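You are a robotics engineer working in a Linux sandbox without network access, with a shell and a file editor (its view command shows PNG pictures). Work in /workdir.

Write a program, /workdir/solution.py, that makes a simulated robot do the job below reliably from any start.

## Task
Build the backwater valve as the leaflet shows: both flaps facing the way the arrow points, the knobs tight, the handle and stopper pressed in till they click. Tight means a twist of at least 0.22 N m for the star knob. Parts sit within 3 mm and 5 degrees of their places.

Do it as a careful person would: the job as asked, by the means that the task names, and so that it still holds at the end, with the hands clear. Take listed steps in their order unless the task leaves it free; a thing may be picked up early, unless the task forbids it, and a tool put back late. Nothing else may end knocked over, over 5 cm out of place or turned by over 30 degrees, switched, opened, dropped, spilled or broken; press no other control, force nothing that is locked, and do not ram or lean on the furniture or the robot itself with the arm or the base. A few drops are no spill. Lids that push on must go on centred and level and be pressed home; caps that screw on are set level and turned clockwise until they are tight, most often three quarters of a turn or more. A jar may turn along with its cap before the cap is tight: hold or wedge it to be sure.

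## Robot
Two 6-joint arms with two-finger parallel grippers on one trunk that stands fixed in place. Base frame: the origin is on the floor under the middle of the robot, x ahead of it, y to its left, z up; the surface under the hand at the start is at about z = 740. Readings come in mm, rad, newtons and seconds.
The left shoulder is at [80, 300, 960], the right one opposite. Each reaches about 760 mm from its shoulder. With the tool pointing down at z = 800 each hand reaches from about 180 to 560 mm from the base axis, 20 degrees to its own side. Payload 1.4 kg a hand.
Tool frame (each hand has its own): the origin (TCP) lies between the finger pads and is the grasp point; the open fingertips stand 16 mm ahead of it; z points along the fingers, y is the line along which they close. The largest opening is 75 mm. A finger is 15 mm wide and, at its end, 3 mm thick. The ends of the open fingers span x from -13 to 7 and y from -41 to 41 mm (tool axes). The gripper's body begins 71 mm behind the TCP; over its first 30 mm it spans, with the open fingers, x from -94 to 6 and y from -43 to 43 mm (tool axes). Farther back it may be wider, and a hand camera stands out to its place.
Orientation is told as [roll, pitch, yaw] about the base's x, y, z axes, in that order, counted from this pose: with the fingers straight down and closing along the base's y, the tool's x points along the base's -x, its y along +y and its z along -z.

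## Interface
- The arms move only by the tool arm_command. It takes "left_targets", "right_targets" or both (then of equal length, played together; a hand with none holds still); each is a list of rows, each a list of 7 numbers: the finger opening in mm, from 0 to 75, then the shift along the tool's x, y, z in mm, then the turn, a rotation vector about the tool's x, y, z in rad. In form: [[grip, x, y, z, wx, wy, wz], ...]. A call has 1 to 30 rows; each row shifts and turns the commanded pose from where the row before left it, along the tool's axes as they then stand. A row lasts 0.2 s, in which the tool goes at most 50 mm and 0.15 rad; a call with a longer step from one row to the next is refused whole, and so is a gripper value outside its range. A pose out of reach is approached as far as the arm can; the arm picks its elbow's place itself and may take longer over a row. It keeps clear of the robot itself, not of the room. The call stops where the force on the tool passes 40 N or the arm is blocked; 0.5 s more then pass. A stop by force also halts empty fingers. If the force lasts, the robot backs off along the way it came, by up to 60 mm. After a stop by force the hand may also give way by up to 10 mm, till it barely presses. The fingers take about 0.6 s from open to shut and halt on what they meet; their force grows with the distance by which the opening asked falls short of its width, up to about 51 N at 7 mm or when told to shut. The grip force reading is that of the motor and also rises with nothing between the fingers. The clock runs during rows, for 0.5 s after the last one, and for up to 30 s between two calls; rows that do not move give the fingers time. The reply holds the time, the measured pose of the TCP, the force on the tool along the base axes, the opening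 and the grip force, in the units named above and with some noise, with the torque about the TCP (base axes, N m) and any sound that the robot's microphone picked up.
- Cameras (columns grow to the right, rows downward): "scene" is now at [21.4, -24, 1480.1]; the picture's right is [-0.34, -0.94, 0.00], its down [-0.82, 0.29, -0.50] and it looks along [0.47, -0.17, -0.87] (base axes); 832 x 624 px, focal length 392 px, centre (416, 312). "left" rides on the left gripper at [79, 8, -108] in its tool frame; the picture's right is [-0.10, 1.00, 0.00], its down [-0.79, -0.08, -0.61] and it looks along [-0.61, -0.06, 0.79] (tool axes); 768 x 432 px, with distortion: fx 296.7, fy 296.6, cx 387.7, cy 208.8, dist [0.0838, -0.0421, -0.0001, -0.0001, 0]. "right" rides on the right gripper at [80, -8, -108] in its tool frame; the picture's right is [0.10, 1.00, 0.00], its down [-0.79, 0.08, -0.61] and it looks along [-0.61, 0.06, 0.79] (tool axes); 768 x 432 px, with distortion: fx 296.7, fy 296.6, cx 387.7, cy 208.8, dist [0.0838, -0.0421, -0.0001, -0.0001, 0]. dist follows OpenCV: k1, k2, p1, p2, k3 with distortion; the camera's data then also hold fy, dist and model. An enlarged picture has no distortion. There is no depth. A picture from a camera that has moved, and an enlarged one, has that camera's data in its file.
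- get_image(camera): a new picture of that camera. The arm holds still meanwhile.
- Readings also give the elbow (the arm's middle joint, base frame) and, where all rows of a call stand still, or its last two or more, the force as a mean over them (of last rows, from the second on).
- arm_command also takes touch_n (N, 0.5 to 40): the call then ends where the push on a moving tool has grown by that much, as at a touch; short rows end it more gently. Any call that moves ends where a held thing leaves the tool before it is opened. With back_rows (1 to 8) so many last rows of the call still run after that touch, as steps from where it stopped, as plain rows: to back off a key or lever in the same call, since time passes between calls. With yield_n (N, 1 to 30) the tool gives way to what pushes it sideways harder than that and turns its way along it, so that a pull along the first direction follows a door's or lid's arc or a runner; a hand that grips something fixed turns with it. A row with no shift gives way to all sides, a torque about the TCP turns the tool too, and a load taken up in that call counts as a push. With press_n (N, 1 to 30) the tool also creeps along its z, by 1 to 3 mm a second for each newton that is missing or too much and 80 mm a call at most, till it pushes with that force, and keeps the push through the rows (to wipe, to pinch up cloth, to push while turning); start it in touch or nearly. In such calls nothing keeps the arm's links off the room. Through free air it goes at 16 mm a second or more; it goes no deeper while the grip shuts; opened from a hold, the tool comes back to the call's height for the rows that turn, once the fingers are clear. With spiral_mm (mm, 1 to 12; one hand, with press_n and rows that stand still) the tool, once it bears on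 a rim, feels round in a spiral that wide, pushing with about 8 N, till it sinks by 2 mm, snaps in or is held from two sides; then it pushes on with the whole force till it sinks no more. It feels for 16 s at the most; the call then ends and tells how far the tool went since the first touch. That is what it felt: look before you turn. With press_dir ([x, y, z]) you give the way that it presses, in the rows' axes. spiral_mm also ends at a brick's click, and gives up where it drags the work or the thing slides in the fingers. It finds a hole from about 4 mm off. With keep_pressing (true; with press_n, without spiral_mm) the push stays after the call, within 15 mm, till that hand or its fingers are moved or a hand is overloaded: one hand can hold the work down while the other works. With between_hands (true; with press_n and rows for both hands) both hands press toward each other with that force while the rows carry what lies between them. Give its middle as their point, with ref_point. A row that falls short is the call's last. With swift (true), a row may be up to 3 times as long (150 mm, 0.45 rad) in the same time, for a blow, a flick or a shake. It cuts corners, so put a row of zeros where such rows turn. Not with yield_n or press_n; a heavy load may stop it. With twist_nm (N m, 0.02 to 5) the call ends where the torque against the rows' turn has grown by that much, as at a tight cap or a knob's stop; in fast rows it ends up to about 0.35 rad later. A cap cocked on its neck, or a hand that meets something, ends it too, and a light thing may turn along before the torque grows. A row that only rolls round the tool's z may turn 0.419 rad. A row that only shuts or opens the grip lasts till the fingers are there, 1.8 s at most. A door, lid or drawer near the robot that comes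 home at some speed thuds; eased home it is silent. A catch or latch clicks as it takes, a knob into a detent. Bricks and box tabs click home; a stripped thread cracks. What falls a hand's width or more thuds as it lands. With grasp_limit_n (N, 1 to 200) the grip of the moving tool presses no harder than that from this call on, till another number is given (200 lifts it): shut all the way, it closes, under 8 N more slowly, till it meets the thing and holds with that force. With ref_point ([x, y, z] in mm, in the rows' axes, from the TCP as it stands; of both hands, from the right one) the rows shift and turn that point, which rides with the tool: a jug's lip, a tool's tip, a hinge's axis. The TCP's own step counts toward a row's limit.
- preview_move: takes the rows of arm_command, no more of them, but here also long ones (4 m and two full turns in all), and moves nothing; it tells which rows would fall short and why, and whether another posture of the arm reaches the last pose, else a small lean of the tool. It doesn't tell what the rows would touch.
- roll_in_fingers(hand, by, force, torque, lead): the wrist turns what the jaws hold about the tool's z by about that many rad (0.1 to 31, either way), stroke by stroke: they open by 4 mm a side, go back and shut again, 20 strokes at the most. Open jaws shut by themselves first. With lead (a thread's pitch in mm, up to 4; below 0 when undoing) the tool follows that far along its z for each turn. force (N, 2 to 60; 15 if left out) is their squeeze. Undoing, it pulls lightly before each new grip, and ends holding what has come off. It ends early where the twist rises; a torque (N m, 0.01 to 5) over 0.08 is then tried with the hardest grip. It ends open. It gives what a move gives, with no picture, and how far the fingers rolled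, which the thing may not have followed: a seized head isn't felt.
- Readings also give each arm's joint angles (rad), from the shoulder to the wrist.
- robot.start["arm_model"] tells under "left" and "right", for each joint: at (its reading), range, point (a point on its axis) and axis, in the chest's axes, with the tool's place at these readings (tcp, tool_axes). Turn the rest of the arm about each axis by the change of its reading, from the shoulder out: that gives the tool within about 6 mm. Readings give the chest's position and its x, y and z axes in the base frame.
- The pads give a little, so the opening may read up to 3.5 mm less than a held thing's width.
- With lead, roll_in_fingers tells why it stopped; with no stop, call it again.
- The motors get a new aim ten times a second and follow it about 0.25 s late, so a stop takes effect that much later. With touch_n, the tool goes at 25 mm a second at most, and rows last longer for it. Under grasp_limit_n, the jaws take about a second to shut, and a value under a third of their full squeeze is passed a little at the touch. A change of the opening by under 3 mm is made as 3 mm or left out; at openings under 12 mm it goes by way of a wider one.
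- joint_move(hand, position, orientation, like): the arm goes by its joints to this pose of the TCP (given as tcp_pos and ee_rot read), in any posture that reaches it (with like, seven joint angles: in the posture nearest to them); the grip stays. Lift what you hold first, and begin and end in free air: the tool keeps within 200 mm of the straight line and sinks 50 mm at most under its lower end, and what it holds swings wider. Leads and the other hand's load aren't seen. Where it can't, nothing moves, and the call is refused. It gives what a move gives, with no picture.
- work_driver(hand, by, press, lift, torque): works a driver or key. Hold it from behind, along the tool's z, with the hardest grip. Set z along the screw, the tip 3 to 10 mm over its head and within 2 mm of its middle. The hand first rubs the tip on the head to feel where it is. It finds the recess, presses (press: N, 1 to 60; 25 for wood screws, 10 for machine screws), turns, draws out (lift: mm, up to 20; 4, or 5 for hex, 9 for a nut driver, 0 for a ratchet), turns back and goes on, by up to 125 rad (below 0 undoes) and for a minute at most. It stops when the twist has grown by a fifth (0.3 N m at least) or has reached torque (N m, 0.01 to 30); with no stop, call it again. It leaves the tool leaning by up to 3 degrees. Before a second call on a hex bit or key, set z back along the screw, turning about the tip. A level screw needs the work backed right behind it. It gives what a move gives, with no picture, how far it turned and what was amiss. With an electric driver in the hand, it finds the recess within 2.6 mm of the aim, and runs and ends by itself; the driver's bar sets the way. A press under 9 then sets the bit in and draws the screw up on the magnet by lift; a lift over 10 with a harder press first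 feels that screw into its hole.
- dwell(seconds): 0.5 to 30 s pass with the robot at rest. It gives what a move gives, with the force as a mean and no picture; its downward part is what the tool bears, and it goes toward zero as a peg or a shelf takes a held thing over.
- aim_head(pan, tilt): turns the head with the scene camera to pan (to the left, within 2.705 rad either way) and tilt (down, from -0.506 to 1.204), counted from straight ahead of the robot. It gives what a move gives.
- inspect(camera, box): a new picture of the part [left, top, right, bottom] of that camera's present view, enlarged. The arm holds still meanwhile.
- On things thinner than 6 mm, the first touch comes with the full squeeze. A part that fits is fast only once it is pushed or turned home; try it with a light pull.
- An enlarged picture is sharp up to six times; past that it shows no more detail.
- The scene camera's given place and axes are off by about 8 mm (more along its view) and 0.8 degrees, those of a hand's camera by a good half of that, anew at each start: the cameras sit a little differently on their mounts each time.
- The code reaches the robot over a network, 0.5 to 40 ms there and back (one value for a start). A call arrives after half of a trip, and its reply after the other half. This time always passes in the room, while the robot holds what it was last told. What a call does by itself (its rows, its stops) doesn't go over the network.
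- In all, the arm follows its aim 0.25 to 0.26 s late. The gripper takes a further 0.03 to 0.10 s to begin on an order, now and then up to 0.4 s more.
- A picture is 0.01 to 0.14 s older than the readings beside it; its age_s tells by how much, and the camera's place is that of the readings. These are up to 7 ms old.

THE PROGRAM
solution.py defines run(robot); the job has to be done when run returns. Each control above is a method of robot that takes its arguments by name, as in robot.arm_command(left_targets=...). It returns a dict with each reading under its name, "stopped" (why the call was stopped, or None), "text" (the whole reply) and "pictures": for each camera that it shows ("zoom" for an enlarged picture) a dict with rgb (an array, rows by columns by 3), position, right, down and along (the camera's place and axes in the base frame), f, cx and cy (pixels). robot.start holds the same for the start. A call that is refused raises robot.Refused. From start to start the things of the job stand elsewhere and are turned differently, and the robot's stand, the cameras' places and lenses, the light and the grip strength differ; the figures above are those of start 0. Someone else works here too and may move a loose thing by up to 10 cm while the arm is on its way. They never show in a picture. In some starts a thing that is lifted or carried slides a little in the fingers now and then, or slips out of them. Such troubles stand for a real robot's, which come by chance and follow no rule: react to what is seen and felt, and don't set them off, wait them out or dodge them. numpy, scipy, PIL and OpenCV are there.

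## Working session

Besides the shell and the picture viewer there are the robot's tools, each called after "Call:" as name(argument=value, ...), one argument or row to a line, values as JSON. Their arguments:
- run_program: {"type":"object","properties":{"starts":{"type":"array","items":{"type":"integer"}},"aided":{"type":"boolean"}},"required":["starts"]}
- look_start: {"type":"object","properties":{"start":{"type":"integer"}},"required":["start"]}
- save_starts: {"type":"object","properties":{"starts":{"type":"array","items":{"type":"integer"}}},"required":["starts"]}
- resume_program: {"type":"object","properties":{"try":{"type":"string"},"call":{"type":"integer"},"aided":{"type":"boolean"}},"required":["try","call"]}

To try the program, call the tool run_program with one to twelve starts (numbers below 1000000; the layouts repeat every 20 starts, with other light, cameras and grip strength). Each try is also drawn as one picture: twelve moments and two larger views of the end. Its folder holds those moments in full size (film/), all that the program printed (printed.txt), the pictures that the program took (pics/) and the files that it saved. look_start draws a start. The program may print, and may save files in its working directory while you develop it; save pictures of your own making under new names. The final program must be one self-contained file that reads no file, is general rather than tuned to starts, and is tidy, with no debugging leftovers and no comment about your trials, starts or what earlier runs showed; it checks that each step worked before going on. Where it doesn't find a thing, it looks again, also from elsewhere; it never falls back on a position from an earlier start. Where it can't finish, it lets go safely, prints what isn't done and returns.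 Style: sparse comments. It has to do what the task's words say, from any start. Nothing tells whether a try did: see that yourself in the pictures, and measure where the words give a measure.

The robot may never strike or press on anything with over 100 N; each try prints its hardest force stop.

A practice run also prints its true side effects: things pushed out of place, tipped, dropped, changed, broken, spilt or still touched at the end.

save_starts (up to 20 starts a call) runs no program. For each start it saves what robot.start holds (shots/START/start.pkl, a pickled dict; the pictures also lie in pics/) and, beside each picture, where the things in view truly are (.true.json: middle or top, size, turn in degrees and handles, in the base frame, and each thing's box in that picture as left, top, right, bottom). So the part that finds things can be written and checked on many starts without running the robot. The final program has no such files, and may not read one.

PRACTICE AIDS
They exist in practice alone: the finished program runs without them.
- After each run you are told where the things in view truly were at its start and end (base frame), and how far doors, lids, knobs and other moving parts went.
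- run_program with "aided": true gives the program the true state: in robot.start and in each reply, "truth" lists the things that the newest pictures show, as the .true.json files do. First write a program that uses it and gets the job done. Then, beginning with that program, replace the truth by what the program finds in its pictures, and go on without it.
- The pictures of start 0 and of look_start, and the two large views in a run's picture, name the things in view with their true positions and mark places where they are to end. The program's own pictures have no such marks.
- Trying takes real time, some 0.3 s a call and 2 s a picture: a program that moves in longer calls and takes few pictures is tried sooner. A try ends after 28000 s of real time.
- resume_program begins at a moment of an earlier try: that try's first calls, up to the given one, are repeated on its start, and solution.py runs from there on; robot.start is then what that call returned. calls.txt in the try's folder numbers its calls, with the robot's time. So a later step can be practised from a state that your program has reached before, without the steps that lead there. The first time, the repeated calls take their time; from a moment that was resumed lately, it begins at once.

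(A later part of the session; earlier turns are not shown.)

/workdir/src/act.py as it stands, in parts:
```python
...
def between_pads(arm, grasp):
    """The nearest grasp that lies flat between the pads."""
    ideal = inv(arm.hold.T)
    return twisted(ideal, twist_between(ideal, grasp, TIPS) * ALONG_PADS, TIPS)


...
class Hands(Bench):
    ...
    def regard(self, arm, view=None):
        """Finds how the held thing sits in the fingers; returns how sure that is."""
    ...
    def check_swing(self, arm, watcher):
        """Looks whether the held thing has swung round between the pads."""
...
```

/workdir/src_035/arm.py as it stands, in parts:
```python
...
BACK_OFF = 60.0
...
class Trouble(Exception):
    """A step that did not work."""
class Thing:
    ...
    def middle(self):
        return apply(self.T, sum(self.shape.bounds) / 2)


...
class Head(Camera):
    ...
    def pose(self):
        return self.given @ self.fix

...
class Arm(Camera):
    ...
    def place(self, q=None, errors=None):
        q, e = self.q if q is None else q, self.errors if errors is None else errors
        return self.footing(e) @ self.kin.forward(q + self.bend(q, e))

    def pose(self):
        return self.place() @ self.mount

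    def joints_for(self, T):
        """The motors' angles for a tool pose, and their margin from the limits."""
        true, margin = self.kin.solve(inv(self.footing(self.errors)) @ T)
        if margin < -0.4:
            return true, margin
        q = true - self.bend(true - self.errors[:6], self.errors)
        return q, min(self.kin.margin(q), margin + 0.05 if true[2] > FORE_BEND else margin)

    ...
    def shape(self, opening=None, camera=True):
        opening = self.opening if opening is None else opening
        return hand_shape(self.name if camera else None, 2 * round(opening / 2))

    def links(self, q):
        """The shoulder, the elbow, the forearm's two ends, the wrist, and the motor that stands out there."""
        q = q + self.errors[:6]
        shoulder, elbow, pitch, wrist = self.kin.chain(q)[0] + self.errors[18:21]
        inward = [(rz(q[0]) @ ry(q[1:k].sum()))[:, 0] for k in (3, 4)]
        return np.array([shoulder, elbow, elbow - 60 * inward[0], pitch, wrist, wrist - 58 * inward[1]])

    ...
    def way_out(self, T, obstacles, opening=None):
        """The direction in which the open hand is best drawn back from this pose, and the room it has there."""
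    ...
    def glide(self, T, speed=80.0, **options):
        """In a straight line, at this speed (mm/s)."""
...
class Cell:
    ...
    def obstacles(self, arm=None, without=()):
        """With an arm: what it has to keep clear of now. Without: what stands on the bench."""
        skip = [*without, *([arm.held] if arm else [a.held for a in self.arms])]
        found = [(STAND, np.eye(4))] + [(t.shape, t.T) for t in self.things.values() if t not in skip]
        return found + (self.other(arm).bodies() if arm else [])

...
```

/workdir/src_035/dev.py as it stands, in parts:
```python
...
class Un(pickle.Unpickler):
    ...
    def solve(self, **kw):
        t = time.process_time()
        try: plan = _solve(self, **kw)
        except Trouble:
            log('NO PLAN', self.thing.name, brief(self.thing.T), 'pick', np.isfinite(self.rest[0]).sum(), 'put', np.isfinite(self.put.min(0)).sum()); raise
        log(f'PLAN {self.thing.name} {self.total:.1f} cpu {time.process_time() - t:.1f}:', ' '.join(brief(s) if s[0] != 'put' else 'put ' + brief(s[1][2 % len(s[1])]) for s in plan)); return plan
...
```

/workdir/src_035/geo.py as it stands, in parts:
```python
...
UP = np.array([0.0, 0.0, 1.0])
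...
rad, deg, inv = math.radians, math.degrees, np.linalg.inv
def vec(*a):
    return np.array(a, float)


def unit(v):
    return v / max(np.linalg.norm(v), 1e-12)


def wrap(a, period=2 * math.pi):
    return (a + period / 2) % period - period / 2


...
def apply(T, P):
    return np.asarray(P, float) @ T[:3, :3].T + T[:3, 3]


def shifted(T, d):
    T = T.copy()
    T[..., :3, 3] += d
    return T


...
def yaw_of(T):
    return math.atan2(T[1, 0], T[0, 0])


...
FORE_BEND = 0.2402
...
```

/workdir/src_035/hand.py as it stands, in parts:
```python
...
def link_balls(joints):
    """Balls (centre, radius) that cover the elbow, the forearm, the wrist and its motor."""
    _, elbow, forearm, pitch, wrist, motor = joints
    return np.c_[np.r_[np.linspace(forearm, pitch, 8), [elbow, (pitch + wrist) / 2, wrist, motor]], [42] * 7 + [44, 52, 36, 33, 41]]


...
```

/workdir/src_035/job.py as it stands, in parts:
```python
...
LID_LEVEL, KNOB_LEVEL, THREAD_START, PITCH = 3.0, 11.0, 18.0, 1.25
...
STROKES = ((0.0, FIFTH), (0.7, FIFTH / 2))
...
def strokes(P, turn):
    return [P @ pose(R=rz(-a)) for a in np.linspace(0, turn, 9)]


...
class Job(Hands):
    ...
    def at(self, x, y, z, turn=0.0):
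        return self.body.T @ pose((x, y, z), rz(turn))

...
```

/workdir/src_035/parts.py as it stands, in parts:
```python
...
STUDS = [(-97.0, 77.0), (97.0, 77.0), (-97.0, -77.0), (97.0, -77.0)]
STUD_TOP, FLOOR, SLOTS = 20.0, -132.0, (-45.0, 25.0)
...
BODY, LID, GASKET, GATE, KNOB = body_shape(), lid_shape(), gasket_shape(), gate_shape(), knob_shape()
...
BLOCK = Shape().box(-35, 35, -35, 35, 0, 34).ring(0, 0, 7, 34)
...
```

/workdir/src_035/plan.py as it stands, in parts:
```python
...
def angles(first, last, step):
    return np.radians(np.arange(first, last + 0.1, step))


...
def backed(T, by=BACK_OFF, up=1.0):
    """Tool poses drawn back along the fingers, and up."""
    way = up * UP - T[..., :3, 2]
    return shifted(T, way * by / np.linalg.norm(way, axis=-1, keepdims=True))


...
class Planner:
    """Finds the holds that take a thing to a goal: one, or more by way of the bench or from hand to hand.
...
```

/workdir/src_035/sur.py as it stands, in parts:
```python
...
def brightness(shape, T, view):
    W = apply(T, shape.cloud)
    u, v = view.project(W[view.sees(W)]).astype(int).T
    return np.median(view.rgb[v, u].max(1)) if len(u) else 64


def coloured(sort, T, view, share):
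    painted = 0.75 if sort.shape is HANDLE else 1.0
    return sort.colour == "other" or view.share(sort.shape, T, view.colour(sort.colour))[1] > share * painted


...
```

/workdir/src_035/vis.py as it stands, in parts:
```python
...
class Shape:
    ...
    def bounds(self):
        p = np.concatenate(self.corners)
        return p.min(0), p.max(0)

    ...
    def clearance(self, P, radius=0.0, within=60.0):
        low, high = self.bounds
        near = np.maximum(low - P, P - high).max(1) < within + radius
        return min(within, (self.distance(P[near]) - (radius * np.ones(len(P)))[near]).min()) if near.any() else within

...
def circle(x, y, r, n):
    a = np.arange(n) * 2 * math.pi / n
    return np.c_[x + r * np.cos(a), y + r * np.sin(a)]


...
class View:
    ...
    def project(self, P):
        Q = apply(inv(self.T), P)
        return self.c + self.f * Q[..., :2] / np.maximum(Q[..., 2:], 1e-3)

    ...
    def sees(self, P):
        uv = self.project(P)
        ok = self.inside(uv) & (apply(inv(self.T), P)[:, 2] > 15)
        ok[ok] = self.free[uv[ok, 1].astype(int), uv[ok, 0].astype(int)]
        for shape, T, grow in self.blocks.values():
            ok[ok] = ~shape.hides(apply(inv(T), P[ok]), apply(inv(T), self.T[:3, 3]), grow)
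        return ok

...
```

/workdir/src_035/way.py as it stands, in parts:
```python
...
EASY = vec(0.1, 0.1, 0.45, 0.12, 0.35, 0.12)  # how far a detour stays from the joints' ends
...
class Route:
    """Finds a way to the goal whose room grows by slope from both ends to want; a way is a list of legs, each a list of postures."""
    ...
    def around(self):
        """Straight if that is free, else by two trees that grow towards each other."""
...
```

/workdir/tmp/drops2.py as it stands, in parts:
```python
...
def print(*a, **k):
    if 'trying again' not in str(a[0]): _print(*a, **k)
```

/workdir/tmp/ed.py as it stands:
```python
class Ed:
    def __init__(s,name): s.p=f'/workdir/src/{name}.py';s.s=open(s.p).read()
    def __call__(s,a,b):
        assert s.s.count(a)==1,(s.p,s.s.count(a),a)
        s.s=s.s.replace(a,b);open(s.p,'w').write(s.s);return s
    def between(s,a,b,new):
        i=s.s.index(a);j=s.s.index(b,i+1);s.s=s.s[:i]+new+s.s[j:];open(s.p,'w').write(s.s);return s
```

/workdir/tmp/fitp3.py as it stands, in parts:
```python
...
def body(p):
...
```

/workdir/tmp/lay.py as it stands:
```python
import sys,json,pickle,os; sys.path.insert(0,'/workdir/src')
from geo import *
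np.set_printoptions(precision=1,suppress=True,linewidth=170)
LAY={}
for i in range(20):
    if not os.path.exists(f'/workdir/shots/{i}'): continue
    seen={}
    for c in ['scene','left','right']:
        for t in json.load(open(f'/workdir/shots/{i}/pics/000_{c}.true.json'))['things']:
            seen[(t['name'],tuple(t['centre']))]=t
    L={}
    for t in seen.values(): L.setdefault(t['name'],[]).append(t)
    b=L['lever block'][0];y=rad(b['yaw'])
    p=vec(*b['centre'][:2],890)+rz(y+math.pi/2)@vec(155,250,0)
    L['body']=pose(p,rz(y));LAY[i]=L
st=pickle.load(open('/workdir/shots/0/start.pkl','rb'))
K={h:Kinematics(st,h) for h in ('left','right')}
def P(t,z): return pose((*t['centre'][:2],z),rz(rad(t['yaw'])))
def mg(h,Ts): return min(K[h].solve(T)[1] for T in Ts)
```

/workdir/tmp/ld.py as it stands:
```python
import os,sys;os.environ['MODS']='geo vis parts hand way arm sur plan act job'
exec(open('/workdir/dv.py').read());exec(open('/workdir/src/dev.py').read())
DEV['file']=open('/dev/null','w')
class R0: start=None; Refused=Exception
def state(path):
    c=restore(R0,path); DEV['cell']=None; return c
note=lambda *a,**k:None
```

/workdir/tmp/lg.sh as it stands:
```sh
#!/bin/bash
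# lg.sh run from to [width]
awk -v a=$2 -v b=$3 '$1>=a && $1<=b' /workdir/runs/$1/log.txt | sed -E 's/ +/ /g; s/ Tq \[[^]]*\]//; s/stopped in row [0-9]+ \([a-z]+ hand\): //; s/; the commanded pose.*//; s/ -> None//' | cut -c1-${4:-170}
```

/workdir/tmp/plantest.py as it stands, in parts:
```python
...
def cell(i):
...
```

```bash
cd /workdir; grep -a "STOPPED" runs/036_start60/log.txt | grep -a "force on\|blocked" | sed -E 's/ +/ /g' | cut -c1-140; N=$(grep -a "passed its limit" runs/036_start60/log.txt | head -1 | awk '{print $1}'); tmp/lg.sh 036_start60 $((N-8)) $((N+12)) 190 | grep -v "review\|clear_off" | head -70
```

```text
 119 242s STOPPED stopped in row 12 (right hand): the force on the tool changed by as much as was asked; the commanded pose now lies on the 
 264 504s STOPPED stopped in row 3 (right hand): the force on the tool passed its limit at 59 N (the readings are from after the stop); the 
 266 507s STOPPED stopped in row 3 (right hand): the force on the tool passed its limit at 40 N (the readings are from after the stop); the 
 267 509s STOPPED stopped in row 5 (right hand): the force on the tool passed its limit at 40 N (the readings are from after the stop); the 
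 268 511s STOPPED stopped in row 4 (right hand): the force on the tool passed its limit at 40 N (the readings are from after the stop); the 
 269 512s STOPPED stopped in row 4 (right hand): the force on the tool passed its limit at 40 N (the readings are from after the stop); the 
 257 487s L travel [ 1.2 -0.3 1.7 1.2 0. 0. ] | at [-876.7 -314. 196.2] lag [4.4 1.3 1.9] open 64.0 F [ 1. -0. 1.] 
 258 491s R travel [-1.2 -0.3 1.7 1.2 0. 0. ] | at [ 189.9 -306. 183.7] lag [ 0.2 -1.8 -0.5] open 26.7 F [ 0. -0. -0.] 
 258 491s examine lid <0.0,0.0,3.0 y0 t0> [1.5 1.5 6. 0.02 0.02 0.01]
 259 491s ~ examine LID sup 0.77 n 1462 moved [ 1. 0.3 -0.5 -0.2 -0.1 0.2]
 259 491s `examine -> True 
 259 491s === CHECKPOINT lid done real 534s cpu 74s pics 98 rss 309 MB
 260 491s === STEP knob 1
 260 491s locate knob 1 <-97.0,77.0,15.0 y0 t0> [1.5 1.5 6. 0.01 0.01 0.3 ]
 260 491s scan scene (leaflet knob 1 knob 2 knob 3 knob 4 handle stopper block)
 261 491s search (lid gasket steel gate black gate knob 1 knob 2 knob 3 knob 4)
 261 491s `locate -> knob 1 
 261 491s put knob 1 ((0.00 (<-97.0,77.0,40.0 y0 t0> <-97.0,77.0,24.0 y0 t0> <-97.0,77.0,18.0 y0 t0> <-97.0,77.0,11.0 y0 t0> <-97.0,77.0,11.0 y-9 t0> <-97.0,77.0,11.0 y-18 t0> <-97.0,77.0,11
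 261 491s PLAN knob 1 0.6 cpu 2.4: (take right w37([-1,0,12] 38)) put <-97.0,77.0,18.0 y36 t0>
 261 491s take knob 1 right w37([-1,0,12] 38)
 261 491s grab knob 1 right w37([-1,0,12] 38)
 262 496s R fingers 51.33 | at [ 189.4 -305.6 183.7] lag [ 0.6 -1.3 -0.5] open 51.8 F [-0. -1. 1.] 
 264 504s STOPPED the force on the tool passed its limit at 59 N (the readings are from after the stop)
 264 504s TROUBLE in travel : the right arm was stopped on its way: the force on the tool passed its limit at 59 N (the readings are from after the stop)
 264 504s TROUBLE in grab : the right arm was stopped on its way: the force on the tool passed its limit at 59 N (the readings are from after the stop)
 264 504s TROUBLE in take : the right arm was stopped on its way: the force on the tool passed its limit at 59 N (the readings are from after the stop)
 264 504s TROUBLE in put : the right arm was stopped on its way: the force on the tool passed its limit at 59 N (the readings are from after the stop)
 264 504s recover
 265 506s R glide <55.9,185.6,-21.3 y-19 t140> 40 | at [ 57.6 189.3 -16.3] lag [ 3.7 -1.6 5.5] open 51.8 F [-10. 2. -2.] 
 266 507s STOPPED the force on the tool passed its limit at 40 N (the readings are from after the stop)
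 266 507s R glide <66.2,181.5,5.9 y-18 t139> 40 -> the force on the tool passed its limit at 40 N (the reading | at [ 56.8 175.5 -34.7] lag [0. 0. 0.] open 51.8 F [ 2. -1. -1.] 
 267 509s STOPPED the force on the tool passed its limit at 40 N (the readings are from after the stop)
 267 509s R glide <65.6,168.7,-12.3 y-21 t141> 40 -> the force on the tool passed its limit at 40 N (the reading | at [ 59.7 170.9 -12.4] lag [0. 0. 0.] open 51.8 F [ 2. -1. 0.] 
 268 511s STOPPED the force on the tool passed its limit at 40 N (the readings are from after the stop)
 268 511s R glide <69.1,163.7,9.6 y-21 t138> 40 -> the force on the tool passed its limit at 40 N (the reading | at [ 61.1 161.6 -0.1] lag [0. 0. 0.] open 51.8 F [ 2. -0. -0.] 
 269 512s STOPPED the force on the tool passed its limit at 40 N (the readings are from after the stop)
 269 512s R glide <71.2,154.6,21.7 y-22 t136> 40 -> the force on the tool passed its limit at 40 N (the reading | at [ 66.2 148. 4. ] lag [0. 0. 0.] open 51.8 F [ 2. -1. 0.] 
 271 521s R travel [-1.2 -0.3 1.7 1.2 0. 0. ] | at [ 187.3 -306.2 183.1] lag [ 0. 0.8 -1. ] open 51.8 F [0. 0. 1.] 
 271 521s locate knob 1 <-97.0,77.0,15.0 y0 t0> [1.5 1.5 6. 0.01 0.01 0.3 ]
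 271 521s scan scene (leaflet knob 1 knob 2 knob 3 knob 4 handle stopper block)
 272 521s search (lid gasket steel gate black gate knob 1 knob 2 knob 3 knob 4)
 272 521s `locate -> knob 1 
 272 521s put knob 1 ((0.00 (<-97.0,77.0,40.0 y0 t0> <-97.0,77.0,24.0 y0 t0> <-97.0,77.0,18.0 y0 t0> <-97.0,77.0,11.0 y0 t0> <-97.0,77.0,11.0 y-9 t0> <-97.0,77.0,11.0 y-18 t0> <-97.0,77.0,11
 272 521s PLAN knob 1 0.7 cpu 2.3: (take right w38([0,0,12] 45)) put <-97.0,77.0,18.0 y168 t0>
 272 521s take knob 1 right w38([0,0,12] 45)
 272 521s grab knob 1 right w38([0,0,12] 45)
 273 526s R fingers 51.77 | at [ 187.3 -306.2 183.1] lag [0. 0. 0.] open 51.8 F [1. 1. 0.] 
 275 536s R travel <-111.9,166.8,-78.9 y-150 t135> | at [-107.9 169. -78. ] lag [ 2.2 -4.1 1. ] open 51.8 F [-3. -2. 0.] 
 276 536s ~ spot KNOB sup 0.87 n 157 moved [ 1.8 -1.1 3.3 0.2 0. -0.7]
 276 536s spot right knob 1 (8 8 2.50 0.01 0.01 0.10) -> <-68.3,167.3,-146.3 y96 t0> 
```

```bash
cd /workdir; cat > tmp/q3.py <<'EOF'
exec(open('/workdir/tmp/ld.py').read())
c=state('runs/036_start60/state_259.pkl'); a=c.arms[1]; a.opening=51.8
for t in c.things.values(): print(t.name, apply(inv(c.body.T),t.middle()).round(), round(deg(yaw_of(inv(c.body.T)@t.T))))
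print(a.errors[:6], a.errors[18:])
for p,y,t in [((57.6,189.3,-16.3),-19,140),((56.8,175.5,-34.7),-21,141),((59.7,170.9,-12.4),-21,138),((61.1,161.6,-0.1),-22,136)]:
    best=None
    for R in Rotation.random(200000,1).as_matrix():
        if abs(R[2,2]-math.cos(rad(t)))<0.02 and abs(wrap(yaw_of(pose(R=R))-rad(y),2*math.pi))<0.03:
            T=c.body.T@pose(p,R); q,m=a.joints_for(T)
            if m>0:
                W=apply(T,a.shape().cloud); B=link_balls(a.links(q))
                rs=sorted((round(o.shape.clearance(apply(inv(o.T),W))),round(o.shape.clearance(apply(inv(o.T),B[:,:3]),B[:,3])),o.name) for o in c.things.values())[:2]
                print(p,q,R[:,2].round(2),rs)
    print()
EOF
python3 tmp/q3.py | head -60; ls runs/036_start60/film; sed -n 262,266p runs/036_start60/calls.txt
```

```text
body [  0.   0. -66.] 0
leaflet [380. 292. -18.] -13
knob 1 [ -69.  167. -137.] 96
knob 2 [ 157. -124. -138.] -10
knob 3 [  62. -130. -138.] -32
handle [ 136. -200. -138.] 10
stopper [ 381. -125. -135.] -61
block [ 251. -155. -133.] -90
rack [-345.   72. -128.] -120
rest [-314. -154. -142.] 1
knob 4 [-112. -145. -138.] -28
steel gate [-43.  -0. -67.] 0
black gate [ 28.   0. -67.] 0
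gasket [-0.  0.  1.] 0
lid [-1.  1. 21.] 0
[-0.01  0.    0.02  0.05 -0.03  0.  ] [12.07  0.33 -0.15  0.01 -0.01 -0.01]
(57.6, 189.3, -16.3) [-0.06  0.81  1.32  0.26  0.12 -1.33] [ 0.12  0.63 -0.77] [(5, 41, 'lid'), (8, 60, 'gasket')]
(57.6, 189.3, -16.3) [ 0.07  1.07  0.9   0.65  0.62 -1.5 ] [ 0.53  0.39 -0.75] [(16, 40, 'lid'), (20, 48, 'gasket')]
(57.6, 189.3, -16.3) [ 0.04  1.01  0.98  0.58  0.5  -1.42] [ 0.44  0.44 -0.78] [(14, 52, 'lid'), (18, 60, 'gasket')]
(57.6, 189.3, -16.3) [-0.09  0.78  1.35  0.23 -0.02 -1.27] [ 0.02  0.65 -0.76] [(4, 45, 'lid'), (7, 60, 'gasket')]
(57.6, 189.3, -16.3) [ 0.02  0.93  1.12  0.46  0.42 -1.45] [ 0.37  0.5  -0.78] [(11, 42, 'lid'), (15, 60, 'gasket')]
(57.6, 189.3, -16.3) [-0.23  1.11  0.61  0.94 -0.51 -1.27] [-0.42  0.46 -0.78] [(17, 60, 'lid'), (22, 60, 'body')]
(57.6, 189.3, -16.3) [ 0.01  0.87  1.25  0.3   0.37 -1.4 ] [ 0.33  0.57 -0.75] [(8, 32, 'lid'), (10, 60, 'gasket')]
(57.6, 189.3, -16.3) [ 0.    0.88  1.21  0.36  0.33 -1.39] [ 0.29  0.56 -0.78] [(8, 35, 'lid'), (11, 60, 'gasket')]
(57.6, 189.3, -16.3) [-0.24  0.99  0.88  0.72 -0.52 -1.24] [-0.41  0.52 -0.75] [(11, 60, 'lid'), (19, 60, 'gasket')]
(57.6, 189.3, -16.3) [ 0.05  0.97  1.09  0.47  0.52 -1.47] [ 0.45  0.48 -0.76] [(12, 46, 'lid'), (15, 55, 'gasket')]
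(57.6, 189.3, -16.3) [-0.12  0.78  1.34  0.25 -0.11 -1.25] [-0.06  0.66 -0.75] [(4, 48, 'lid'), (7, 60, 'gasket')]
(57.6, 189.3, -16.3) [-0.23  1.05  0.74  0.84 -0.49 -1.29] [-0.4   0.48 -0.78] [(14, 60, 'lid'), (21, 60, 'body')]
(57.6, 189.3, -16.3) [ 0.07  1.08  0.87  0.67  0.62 -1.45] [ 0.53  0.39 -0.75] [(16, 41, 'lid'), (19, 49, 'gasket')]
(57.6, 189.3, -16.3) [-0.24  1.1   0.64  0.92 -0.53 -1.29] [-0.44  0.47 -0.77] [(15, 60, 'lid'), (22, 60, 'body')]
(57.6, 189.3, -16.3) [-0.12  0.79  1.32  0.26 -0.1  -1.23] [-0.05  0.65 -0.76] [(4, 49, 'lid'), (8, 60, 'gasket')]
(57.6, 189.3, -16.3) [-0.08  0.78  1.36  0.21  0.03 -1.3 ] [ 0.06  0.66 -0.75] [(4, 43, 'lid'), (7, 60, 'gasket')]

(56.8, 175.5, -34.7) [ 0.06  0.99  1.12  0.48  0.57 -1.43] [ 0.49  0.43 -0.76] [(2, 20, 'body'), (2, 28, 'lid')]
(56.8, 175.5, -34.7) [ 0.04  0.96  1.14  0.47  0.5  -1.42] [ 0.44  0.44 -0.78] [(1, 34, 'lid'), (2, 42, 'gasket')]
(56.8, 175.5, -34.7) [-0.23  0.95  1.01  0.64 -0.48 -1.21] [-0.38  0.51 -0.77] [(-4, 48, 'lid'), (4, 60, 'gasket')]
(56.8, 175.5, -34.7) [-0.    0.86  1.3   0.31  0.32 -1.33] [ 0.29  0.54 -0.79] [(-3, 38, 'body'), (2, 25, 'lid')]
(56.8, 175.5, -34.7) [-0.24  1.01  0.88  0.78 -0.51 -1.28] [-0.42  0.46 -0.78] [(-2, 54, 'lid'), (6, 60, 'gasket')]
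(56.8, 175.5, -34.7) [ 0.    0.85  1.34  0.26  0.33 -1.38] [ 0.29  0.56 -0.78] [(-3, 34, 'body'), (0, 21, 'lid')]
(56.8, 175.5, -34.7) [-0.01  0.84  1.37  0.23  0.3  -1.34] [ 0.27  0.58 -0.77] [(-2, 36, 'body'), (0, 18, 'lid')]
(56.8, 175.5, -34.7) [-0.13  0.8   1.35  0.29 -0.14 -1.22] [-0.09  0.61 -0.79] [(-2, 57, 'body'), (-1, 37, 'lid')]
(56.8, 175.5, -34.7) [ 0.03  0.9   1.27  0.32  0.46 -1.4 ] [ 0.4   0.51 -0.76] [(-2, 26, 'body'), (1, 29, 'lid')]
(56.8, 175.5, -34.7) [-0.1   0.79  1.37  0.26 -0.02 -1.25] [ 0.01  0.61 -0.79] [(-3, 53, 'body'), (0, 60, 'gasket')]
(56.8, 175.5, -34.7) [ 0.07  1.07  0.94  0.65  0.61 -1.38] [ 0.52  0.36 -0.77] [(5, 22, 'body'), (5, 27, 'lid')]
(56.8, 175.5, -34.7) [-0.11  0.77  1.44  0.17 -0.06 -1.19] [-0.02  0.65 -0.76] [(-3, 51, 'body'), (-1, 31, 'lid')]
(56.8, 175.5, -34.7) [ 0.01  0.86  1.32  0.27  0.35 -1.33] [ 0.31  0.55 -0.77] [(-3, 34, 'body'), (0, 24, 'lid')]
(56.8, 175.5, -34.7) [ 0.02  0.88  1.28  0.32  0.4  -1.38] [ 0.35  0.52 -0.78] [(-3, 32, 'body'), (1, 27, 'lid')]
(56.8, 175.5, -34.7) [-0.05  0.81  1.37  0.24  0.15 -1.29] [ 0.15  0.59 -0.79] [(-3, 50, 'body'), (1, 60, 'gasket')]
(56.8, 175.5, -34.7) [-0.    0.86  1.31  0.31  0.31 -1.36] [ 0.28  0.54 -0.79] [(-2, 38, 'body'), (1, 24, 'lid')]
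(56.8, 175.5, -34.7) [-0.06  0.78  1.45  0.15  0.1  -1.25] [ 0.11  0.64 -0.76] [(-2, 25, 'lid'), (-2, 54, 'body')]
(56.8, 175.5, -34.7) [ 0.01  0.88  1.27  0.34  0.36 -1.35] [ 0.32  0.52 -0.79] [(-2, 36, 'body'), (2, 27, 'lid')]

(59.7, 170.9, -12.4) [ 0.05  0.94  1.13  0.52  0.57 -1.43] [ 0.49  0.43 -0.76] [(5, 37, 'lid'), (7, 58, 'gasket')]
(59.7, 170.9, -12.4) [-0.    0.78  1.39  0.24  0.33 -1.37] [ 0.3   0.59 -0.75] [(2, 54, 'body'), (3, 34, 'lid')]
(59.7, 170.9, -12.4) [-0.01  0.77  1.43  0.2   0.31 -1.36] [ 0.28  0.6  -0.74] [(1, 54, 'body'), (2, 34, 'lid')]
(59.7, 170.9, -12.4) [ 0.01  0.79  1.38  0.25  0.37 -1.41] [ 0.33  0.57 -0.75] [(2, 31, 'lid'), (2, 51, 'body')]
(59.7, 170.9, -12.4) [-0.21  0.75  1.35  0.32 -0.36 -1.15] [-0.25  0.64 -0.73] [(-1, 58, 'lid'), (2, 60, 'gasket')]
(59.7, 170.9, -12.4) [-0.04  0.74  1.45  0.18  0.19 -1.3 ] [ 0.19  0.63 -0.75] [(1, 41, 'lid'), (1, 60, 'body')]
(59.7, 170.9, -12.4) [ 0.05  0.86  1.3   0.33  0.54 -1.49] [ 0.46  0.5  -0.73] [(2, 24, 'lid'), (3, 38, 'body')]
(59.7, 170.9, -12.4) [-0.28  1.06  0.71  0.95 -0.62 -1.31] [-0.51  0.44 -0.74] [(4, 60, 'lid'), (12, 60, 'body')]
00_0s.png
01_69s.png
02_192s.png
03_347s.png
04_492s.png
05_683s.png
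06_876s.png
07_1203s.png
08_1408s.png
09_1526s.png
10_1760s.png
11_1918s.png
262 496.0 s arm_command
263 503.4 s arm_command
264 504.4 s arm_command
265 506.0 s arm_command
266 506.9 s arm_commandException ignored on flushing sys.stdout:
BrokenPipeError: [Errno 32] Broken pipe
```

View /workdir/runs/036_start60/film.png

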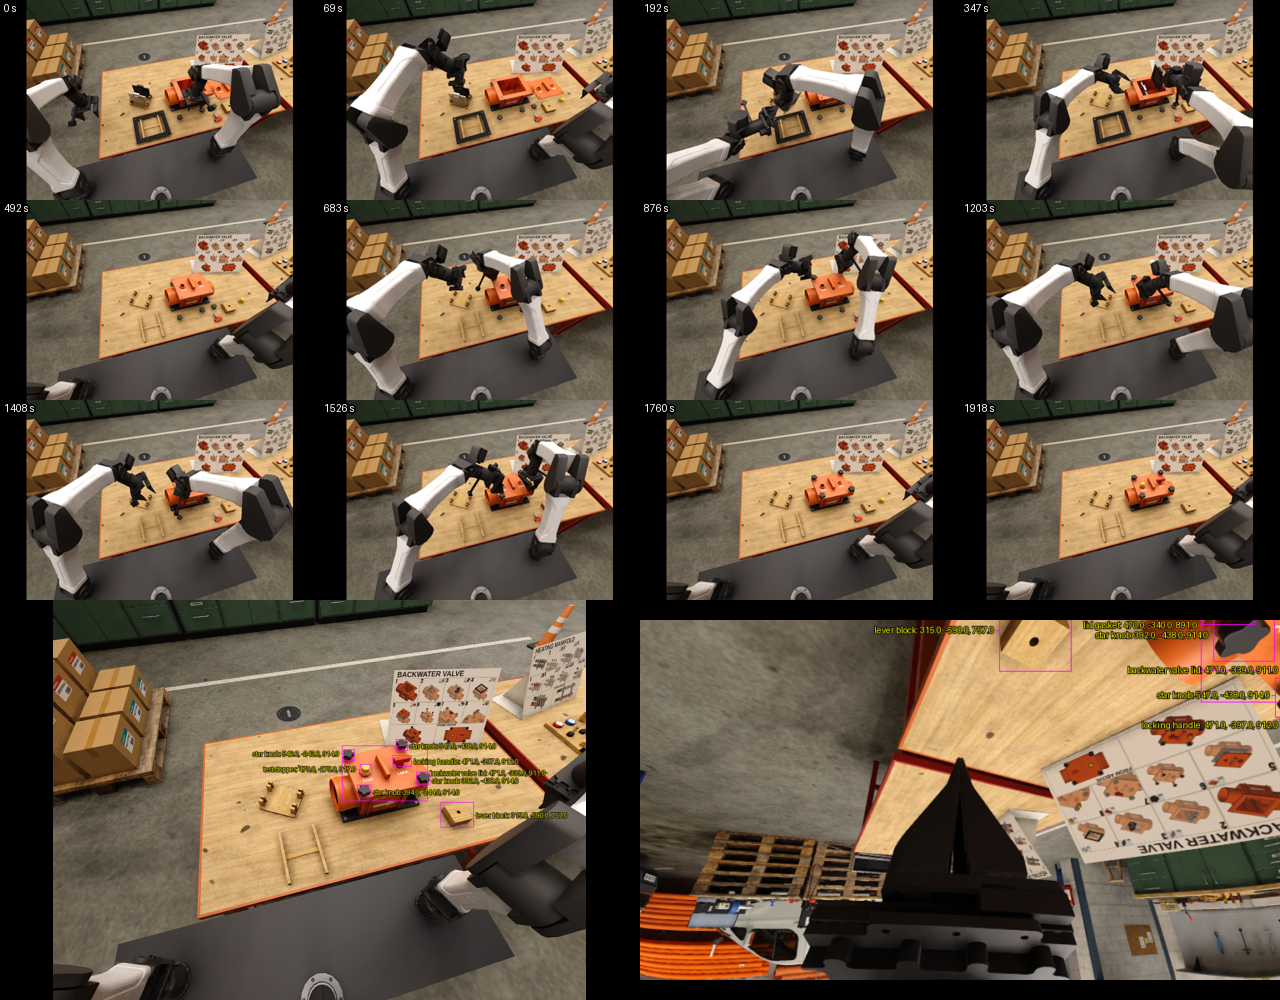

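```bash
cd /workdir; grep -n "FORE_BEND" src/geo.py; sed -n '/^class Kinematics/,$p' src/geo.py; cat > tmp/q3.py <<'EOF'
exec(open('/workdir/tmp/ld.py').read())
c=state('runs/036_start60/state_259.pkl'); a=c.arms[1]; a.opening=51.8
seq=[((55.9,185.6,-21.3),(57.6,189.3,-16.3),(66.2,181.5,5.9),-18),(0,(56.8,175.5,-34.7),(65.6,168.7,-12.3),-21),(0,(59.7,170.9,-12.4),(69.1,163.7,9.6),-21),(0,(61.1,161.6,-0.1),(71.2,154.6,21.7),-22)]
for _,p,g,y in seq:
    w=unit(vec(*g)-p); k=w[2]*0.5+math.sqrt((w[2]*0.5)**2+0.75); z=0.5*UP-k*w
    x=vec(math.cos(rad(y)),math.sin(rad(y)),0); x[2]=-(x@z)/z[2]; x=unit(x)
    T=c.body.T@pose(p,np.c_[x,np.cross(z,x),z]); q,m=a.joints_for(T)
    W=apply(T,a.shape().cloud); B=link_balls(a.links(q))
    print(p,q,round(m,2),z,sorted((round(o.shape.clearance(apply(inv(o.T),W))),round(o.shape.clearance(apply(inv(o.T),B[:,:3]),B[:,3])),o.name) for o in c.things.values())[:3])
EOF
python3 tmp/q3.py
```

```text
116:FORE_BEND = 0.2402
132:        self.low[2] = FORE_BEND
140:        stretch = (UPPER + FORE) / 800 * (q[..., 2] - FORE_BEND) ** 2
147:        for length, a in ((UPPER, q[1]), (FORE, q[1] + q[2] - FORE_BEND), (WRIST, q[1] + q[2] + q[3])):
157:        pitch, T = np.cumsum(q[..., 1:4], -1) - (0, FORE_BEND, 0), np.tile(np.eye(4), (*q.shape[:-1], 1, 1))
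178:        q = np.stack([heading, shoulder, bend + FORE_BEND, wrap(pitch - shoulder - bend - FORE_BEND),
class Kinematics:
    """Joints: heading, shoulder, elbow, wrist pitch, wrist yaw (0 straight), roll; signs as on the right arm."""

    def __init__(self, start, hand):
        model = start["arm_model"][hand]
        points = np.array(model["point"])
        self.base = vec(points[0, 0], points[0, 1], points[1, 2] + start["chest position"][2])
        self.offset = float(np.linalg.norm(points[1, :2] - points[0, :2]))
        self.sign = 1.0 if hand == "right" else -1.0
        limits = np.array(model["range"])
        ends = np.array([self.from_reading(limits[:, k]) for k in (0, 1)])
        self.low, self.high = ends.min(0), ends.max(0)
        self.low[2] = FORE_BEND

    def from_reading(self, a):
        s = self.sign
        return vec(s * a[0], a[1], a[3], a[4], s * (a[5] - math.pi / 2), s * a[6])

    def margin(self, q):
        """In rad; a tenth also stands for 10 mm short of the full stretch."""
        stretch = (UPPER + FORE) / 800 * (q[..., 2] - FORE_BEND) ** 2
        return np.minimum(np.minimum(q - self.low, self.high - q).min(-1), stretch)

    def chain(self, q):
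        """Shoulder, elbow, wrist pitch and wrist points, and the tool's pose."""
        H = rz(q[0])
        pts = [self.base + H[:, 0] * self.offset]
        for length, a in ((UPPER, q[1]), (FORE, q[1] + q[2] - FORE_BEND), (WRIST, q[1] + q[2] + q[3])):
            pts.append(pts[-1] + H @ vec(math.sin(a), 0, math.cos(a)) * length)
        R = H @ ry(q[1] + q[2] + q[3]) @ rx(q[4]) @ rz(q[5])
        return np.array(pts), pose(pts[-1] - R @ WRIST_IN_TOOL, R)

    def forward(self, q):
        return self.chain(q)[1]

    def forwards(self, q):
        """The wrist's pitch point and the tool's pose, for many postures."""
        pitch, T = np.cumsum(q[..., 1:4], -1) - (0, FORE_BEND, 0), np.tile(np.eye(4), (*q.shape[:-1], 1, 1))
        turns = np.stack([q[..., 0], pitch[..., 2], q[..., 4]], -1).reshape(-1, 3)
        R = Rotation.from_euler("ZYX", turns) * Rotation.from_rotvec(np.outer(q[..., 5], UP))
        r, z = self.offset + np.cumsum(np.sin(pitch) * LINKS, -1), np.cumsum(np.cos(pitch) * LINKS, -1)
        points = self.base + np.stack([r * np.cos(q[..., :1]), r * np.sin(q[..., :1]), z], -1)
        T[..., :3, :3] = R.as_matrix().reshape(T[..., :3, :3].shape)
        T[..., :3, 3] = points[..., 2, :] - T[..., :3, :3] @ WRIST_IN_TOOL
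        return points[..., 1, :], T

    def solve(self, T):
        """Joints for tool poses, and how far (rad) they stay from their limits; below 0 when out of reach."""
        R = T[..., :3, :3]
        x, y, z = np.moveaxis(T[..., :3, 3] + R @ WRIST_IN_TOOL - self.base, -1, 0)
        heading = np.arctan2(y, x)
        c, s = np.cos(heading), np.sin(heading)
        across = c[..., None] * R[..., 1, :] - s[..., None] * R[..., 0, :]
        pitch = np.arctan2(c * R[..., 0, 2] + s * R[..., 1, 2], R[..., 2, 2]) % (2 * math.pi)
        r, z = np.hypot(x, y) - self.offset - WRIST * np.sin(pitch), z - WRIST * np.cos(pitch)
        d = np.hypot(r, z)
        bend = np.arccos(np.clip((d * d - UPPER ** 2 - FORE ** 2) / (2 * UPPER * FORE), -1, 1))
        shoulder = np.arctan2(r, z) - np.arctan2(FORE * np.sin(bend), UPPER + FORE * np.cos(bend))
        q = np.stack([heading, shoulder, bend + FORE_BEND, wrap(pitch - shoulder - bend - FORE_BEND),
                      -np.arcsin(np.clip(across[..., 2], -1, 1)), np.arctan2(across[..., 0], across[..., 1])], -1)
        return q, np.where(d > UPPER + FORE, (UPPER + FORE - d) / 100, self.margin(q))

    def levers(self, q, point):
        """How a point of the tool moves (mm) per rad of each joint."""
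        return np.array([apply(self.forward(q + d), point) - apply(self.forward(q - d), point) for d in np.eye(6) / 2000]) * 1000

    def load(self, q):
        """Rough torques (N m) that the arm's own weight puts on its joints."""
        pts, T = self.chain(q)
        at = np.array([*(pts[:-1] + pts[1:]) / 2, pts[3], apply(T, (-40, 0, -100))])
        weight = vec(13.7, 9.8, 4.4, 3.9, 6.9) / 1000
        carried, moment = np.cumsum(weight[::-1])[::-1], np.cumsum((at * weight[:, None])[::-1], 0)[::-1]
        arm = moment - pts[[0, 1, 2, 3, 3]] * carried[:, None]
        across = vec(-math.sin(q[0]), math.cos(q[0]), 0)
        axes = np.array([across, across, across, T[:3, :3] @ rz(-q[5])[:, 0], T[:3, 2]])
        return np.r_[0.0, axes[:, 1] * arm[:, 0] - axes[:, 0] * arm[:, 1]]
(57.6, 189.3, -16.3) [-0.26  1.21  0.42  1.08 -0.59 -1.32] 0.02 [-0.49  0.44 -0.75] [(16, 60, 'lid'), (23, 60, 'body'), (24, 60, 'gasket')]
(56.8, 175.5, -34.7) [-0.26  1.23  0.44  1.12 -0.59 -1.33] 0.02 [-0.5   0.39 -0.77] [(2, 60, 'lid'), (11, 60, 'body'), (11, 60, 'gasket')]
(59.7, 170.9, -12.4) [-0.28  1.17  0.47  1.13 -0.64 -1.33] 0.04 [-0.53  0.41 -0.74] [(7, 60, 'lid'), (13, 60, 'gasket'), (14, 60, 'body')]
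(61.1, 161.6, -0.1) [-0.3   1.19  0.4   1.22 -0.68 -1.35] 0.02 [-0.57  0.39 -0.72] [(13, 60, 'lid'), (19, 60, 'body'), (21, 60, 'gasket')]
```

```bash
cd /workdir; cat > tmp/q4.py <<'EOF'
exec(open('/workdir/tmp/ld.py').read())
c=state('runs/036_start60/state_259.pkl'); k=c.things['knob 1']; stud=STUDS[0]
goals = [(cost, [c.at(*stud, z, a) for z in (40, STUD_TOP + 4, THREAD_START)] + strokes(c.at(*stud, KNOB_LEVEL, a), stroke)) for a in angles(0, 348, 12) for cost, stroke in STROKES]
p=Planner(c,k,goals); plan=p.solve(); _,a,g=plan[0]; a.opening=g.opening
T=k.T@g.T; print(p.total,a.name,a.joints_for(T))
way,r=a.way_out(T,c.obstacles(),g.opening); print(way,r); q,m=a.joints_for(shifted(T,60*way)); print(q,m)
for leg in Route(a,q,25,0.2).around(): print(leg[1], apply(inv(c.body.T),a.place(leg[1])[:3,3]))
EOF
python3 tmp/q4.py
```

```text
0.598255010305614 right (array([-0.06,  1.22,  0.81,  0.8 , -0.57, -1.16]), np.float64(0.20703714009491972))
[ 0.16 -0.53  0.83] 4.34599514855368
[-0.12  1.4   0.26  1.22 -0.58 -1.23] 0.00014769454742053265
[-0.24  1.25  0.31  1.02 -0.58 -1.31] [ 56.4  216.99   1.54]
[-0.12  1.4   0.26  1.22 -0.58 -1.23] [-29.07 170.93 -77.22]
```

```bash
cd /workdir; cat tmp/plantest.py; cat tmp/carry.py | head -40
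```

```text
import os,sys;os.environ['MODS']='geo vis parts hand way arm sur plan act job'
exec(open('/workdir/dv.py').read());exec(open('/workdir/tmp/lay.py').read().replace('from geo import *','').replace('def P(','def P_(').replace('K={','K_={'))
class RB: start=pickle.load(open('/workdir/shots/2/start.pkl','rb'))
HID={18:(-20,155),8:(21,173),4:(-54,194),13:(-57,-131),15:(-62,147)}
def cell(i):
    c=Job(RB);L=LAY[i];c.body=c.things['body']=Thing('body',BODY,L['body']);c.top=(L['body']@pose((0,110,-150)),vec(640,370))
    for n,m,s,z in (('steel flap gate','steel gate',GATE,750),('black flap gate','black gate',GATE,750),('backwater valve lid','lid',LID,740),('lid gasket','gasket',GASKET,756),('lever block','block',BLOCK,740),('test stopper','stopper',STOPPER,740)):
        if n in L: c.things[m]=Thing(m,s,P_(L[n][0],z))
    for g in ('steel gate','black gate'): c.things[g].T=c.things[g].T@pose((-4,0,0))
    c.things['rest']=Thing('rest',REST,shifted(c.things['gasket'].T,-16*UP));c.things['rack']=Thing('rack',RACK,c.things['steel gate'].T@pose((-35,0,-10)))
    c.things['leaflet']=Thing('leaflet',LEAFLET,c.at(*{0:(383,289),13:(278,293),15:(298,300),4:(289,298)}.get(i,(300,300)),-150,-.2))
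    Ks=[P_(t,740) for t in L['star knob']]+([c.at(*HID[i],-150)] if i in HID else [])
    for k,T in enumerate(sorted(Ks,key=lambda T:-(inv(c.body.T)@T)[1,3])): c.things[f'knob {k+1}']=Thing(f'knob {k+1}',KNOB,T)
    if i==0: c.things['stopper']=Thing('stopper',STOPPER,c.at(383,-124,-150))
    t=L['locking handle'][0];Rr=rz(rad(t['yaw']))@rx(rad(t['tilt']));c.things['handle']=Thing('handle',HANDLE,pose(vec(*t['centre'])-Rr@vec(0,0,29),Rr))
    return c
def desc(p):
    def g(a,x):
        z=x.T[:3,2];return f"{a.name[0].upper()}w{x.width:.0f}({np.round(apply(x.T,(0,0,14))).astype(int).tolist()} {deg(math.acos(-z[2])):.0f})".replace(', ',',')
    o=[]
    for s in p:
        o.append(g(s[1],s[2]) if s[0]=='take' else f"lay{np.round(s[1][:2,3])}" if s[0]=='lay' else f"PASS t{deg(tilt_of(s[1])):.0f} "+g(s[2],s[3]) if s[0]=='pass' else 'put%.0f'%(s[1][-1][2,3]-890)+(' s%.0f'%deg(gap(s[1][-1],s[1][-3])[1]) if len(s[1])>4 else ''))
    return ' '.join(o)
def goals(c,name):
    at=c.at
    if 'gate' in name:
        x=SLOTS[name[0]=='b'];return [((e-FLOOR)/40,[at(x,0,z) for z in (22,8,e)]) for e in np.arange(FLOOR, -85, 10.5)]
    if name=='gasket': return [(0,[at(0,0,z,a) for z in (42,25,8.5)]) for a in (0,math.pi)]
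    if name=='lid': return [(0,[at(0,0,z) for z in (42,25,3)])]
    if name=='handle': return [(0,[at(LOCK,0,z,a) for z in (43,27,-9)]) for a in (0,math.pi)]
    if name=='stopper': return [(0,[at(TEST,0,z,a) for z in (43,27,10.5)]) for a in angles(0,345,15)]
    x,y=STUDS[int(name[-1])-1];return [(co,[at(x,y,z,a) for z in (40,24,18)]+strokes(at(x,y,11,a),st)) for a in angles(0,348,12) for co,st in STROKES]
if __name__=='__main__':
  only=sys.argv[2].split(',') if len(sys.argv)>2 else None
  for i in (map(int,sys.argv[1].split(',')) if sys.argv[1]!='all' else LAY):
    c=cell(i);print('--',i)
    for n in ['steel gate','black gate','gasket','lid']+KNOBS+['handle','stopper']:
        if n not in c.things: continue
        G=goals(c,n);t0=time.time()
        if not only or any(o in n for o in only):
            try: pl=Planner(c,c.things[n],G);p=pl.solve();print(f'  {n:10} {pl.total:.1f} {time.time()-t0:.1f}s',desc(p),flush=True)
            except Trouble as e: print(f'  {n:10} FAIL {time.time()-t0:.1f}s pick',np.isfinite(pl.rest[0]).sum(),'put',np.isfinite(pl.put.min(0)).sum(),flush=True)
        c.things[n].T=G[0][1][-1]
        if n=='gasket': c.things[n].T=c.body.T
  import resource;print('rss',resource.getrusage(resource.RUSAGE_SELF).ru_maxrss//1024)
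import sys
a=sys.argv; sys.argv=a[:1]; __name__='x'
exec(open('/workdir/tmp/plantest.py').read())
def stats(c,arm,legs):
    aims=[t for leg in legs for t in arm.paced(np.array(leg))]
    M=carried(np.array(aims)@arm.grasp,(sum(arm.held.shape.bounds)/2)[None])[:,0]
    return f"rows {len(aims):3d} top {M[:,2].max()-740:3.0f} exp {c.hazard(M).sum()/5:5.1f}",M
def carry(c,arm,thing,grip,P0,P1,tag):
    for o in c.arms: o.q=o.folded(1.2); o.held=None
    arm.held,arm.grasp,arm.opening=thing,inv(grip.T),grip.width; arm.q=arm.joints_for(P0@grip.T)[0]; goal=arm.joints_for(P1@grip.T)[0]
    t=time.time(); new=Route(arm,goal,12.5,0.05).low_and_level(); t=time.time()-t
    old=Route(arm,goal,25,0.2).around() or Route(arm,goal,12.5,0.05).around()
    print(f'  {tag:16} old {stats(c,arm,old)[0] if old else None} | new {stats(c,arm,new)[0] if new else None} {t:.1f}s to',apply(inv(c.body.T)@P1,sum(thing.shape.bounds)/2).round(0),flush=True)
    arm.held=None
for i in map(int,a[1].split(',')):
    c=cell(i);print('--',i)
    for n in ['steel gate','black gate','gasket','lid']+KNOBS+['handle','stopper']:
        if n not in c.things: continue
        G=goals(c,n); th=c.things[n]
        if len(a)<3 or any(o in n for o in a[2].split(',')):
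          try:
            t=time.time(); pl=Planner(c,th,G);p=pl.solve(); P=th.T
            if 'gate' in n: print('  ',n,f'{pl.total:.1f} {time.time()-t:.1f}s',desc(p))
            for s in p:
                if s[0]=='take': arm,grip=s[1:]; P=shifted(P,kind_of(th.shape).lift*UP)
                elif s[0]=='lay': P=s[1]
                elif s[0]=='pass': carry(c,arm,th,grip,P,s[1],n+' pass'); P,arm,grip=s[1:]
                else: carry(c,arm,th,grip,P,s[1][0],n)
          except Trouble as e: print(n,e)
        th.T=G[0][1][-1]
        if n=='gasket': th.T=c.body.T
```

```bash
cd /workdir; (python3 tmp/plantest.py all > tmp/pt_old.txt 2>&1 &) ; sleep 8; cat > tmp/p2.py <<'EOF'
exec(open('/workdir/tmp/ed.py').read())
e=Ed('arm')
e('''        """The direction in which the open hand is best drawn back from this pose, and the room it has there."""
''','''        """The best direction to draw the open hand back in, and its room; a stretched arm misreads forces, so that counts as little room."""
''')
e('''            room = math.inf
            for by, more''','''            room = 12 * (self.joints_for(shifted(T, BACK_OFF * way))[0][2] - FORE_BEND) - 1
            for by, more''')
e('''    def room(self, q, obstacles, opening=None, load=None):''','''    def load(self):
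        return apply(self.grasp, self.held.shape.cloud) if self.held else None

    def room(self, q, obstacles, opening=None, load=None):''')
e=Ed('way')
e('''        self.obstacles, self.rng = arm.cell.obstacles(arm), arm.cell.rng
        self.load = apply(arm.grasp, arm.held.shape.cloud) if arm.held else None
''','''        self.obstacles, self.rng, self.load = arm.cell.obstacles(arm), arm.cell.rng, arm.load()
''')
e('''        self.high = np.maximum.reduce([arm.kin.high - EASY, self.start, goal])
''','''        self.high = np.maximum.reduce([arm.kin.high - EASY, self.start, goal])
        self.low[2] = FORE_BEND + EASY[2]
''')
e=Ed('act')
e("self.top, self.obstacles(arm), apply(arm.grasp, arm.held.shape.cloud)","self.top, self.obstacles(arm), arm.load()")
e('''        for _ in range(5):
            load = apply(arm.grasp, arm.held.shape.cloud) if arm.held else None
            if arm.room(arm.q, self.obstacles(arm), None, load) > 20:
                break
            start = arm.place()
            arm.glide(shifted(start, 25 * UP) if arm.held else backed(start, 25, 0.5), 40)
''','''        if arm.held:
            with contextlib.suppress(Trouble):
                self.regard(arm)
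        for _ in range(5):
            if arm.room(arm.q, self.obstacles(arm), None, arm.load()) > 20:
                break
            start = arm.place()
            arm.glide(shifted(start, 25 * (UP if arm.held else arm.way_out(start, self.obstacles(arm))[0])), 40)
''')
e('''        if arm.askew:
            raise Trouble(f"the {thing.name} does not sit''','''        if arm.askew:
            self.check_swing(arm, arm)
            raise Trouble(f"the {thing.name} does not sit''')
e('''            arm.grasp = arm.taken = between_pads(arm, inv(tool) @ fit.T)
            raise''','''            arm.grasp = arm.taken = between_pads(arm, inv(tool) @ fit.T)
            thing.T, arm.askew = tool @ arm.grasp, False
            raise''')
e=Ed('sur')
e('''def brightness(shape, T, view):
    W = apply(T, shape.cloud)
    u, v = view.project(W[view.sees(W)]).astype(int).T
    return np.median(view.rgb[v, u].max(1)) if len(u) else 64
''','''def brightness(points, view):
    u, v = view.project(points[view.sees(points)]).astype(int).T
    return np.median(view.rgb[v, u].max(1)) if len(u) else 64


def shows_hole(T, view):
    """The block is wood on wood like the stands, but has a dark hole in its top."""
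    hole, top = (apply(T, np.c_[circle(0, 0, radius, 12), [BLOCK.bounds[1][2]] * 12]) for radius in (3, 14))
    return view.sees(hole).all() and brightness(hole, view) < 0.5 * brightness(top, view)
''')
e("brightness(GATE, T, view)","brightness(apply(T, GATE.cloud), view)")
e('''        if fit.support > sort.support and fit.count > 40 and view.sees(points).mean() > 0.3 and coloured(sort, fit.T, view, 0.5) and not clash:
''','''        like = shows_hole(fit.T, view) if sort.shape is BLOCK else coloured(sort, fit.T, view, 0.5)
        if fit.support > sort.support and fit.count > 40 and view.sees(points).mean() > 0.3 and like and not clash:
''')
e("key=lambda fit: -fit.support)\n\n    def racked","key=lambda fit: -fit.support * fit.count / (fit.count + 5))\n\n    def racked")
EOF
python3 tmp/p2.py; python3 tmp/q4.py; python3 tmp/plantest.py all > tmp/pt_new.txt 2>&1; sleep 20; paste <(cut -c1-24 tmp/pt_old.txt) <(cut -c13-150 tmp/pt_new.txt) | awk '{print}' > tmp/pt_cmp.txt; python3 - <<'EOF'
o=open('/workdir/tmp/pt_old.txt').read().split('\n');n=open('/workdir/tmp/pt_new.txt').read().split('\n')
print(len(o),len(n))
for a,b in zip(o,n):
    if a.startswith('--'): lay=a
    elif len(a)>14 and (a[13:].split()[0]!=b[13:].split()[0]): print(lay,a[:120],'\n     ',b[:120])
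EOF
```

```text
0.730314444437514 right (array([0.23, 1.18, 0.94, 0.66, 0.78, 1.14]), np.float64(0.31632124647432974))
[0.11 0.57 0.81] 3.441222866862825
[0.29 1.25 0.61 0.98 0.79 1.22] 0.08839195104653846
[-1.14 -0.26  1.66  1.18 -0.01  0.04] [ 193.73 -282.94  190.26]
[0.52 0.99 0.66 1.05 0.35 1.23] [-301.29  106.55   20.65]
[0.29 1.25 0.61 0.98 0.79 1.22] [-111.9   166.82  -78.94]
211 211
-- 10   steel gate 5.6 2.1s Lw14([0,-9,118] 60) PASS t31 Rw6([0,-41,97] 45) put-100 
        steel gate 5.7 2.5s Lw14([0,-10,118] 75) PASS t67 Rw6([0,-41,97] 45) put-100
-- 10   lid        3.4 0.4s Rw14([-3,-5,16] 23) lay[ 524. -506.] Rw14([-3,10,18] 45) put3 
        lid        3.5 0.4s Rw14([-3,-5,16] 23) lay[ 524. -506.] Rw14([-3,10,18] 45) put3
-- 14   knob 1     0.7 1.9s Lw38([1,1,12] 38) put11 s18 
        knob 1     0.8 1.7s Lw38([1,1,12] 38) put11 s18
```

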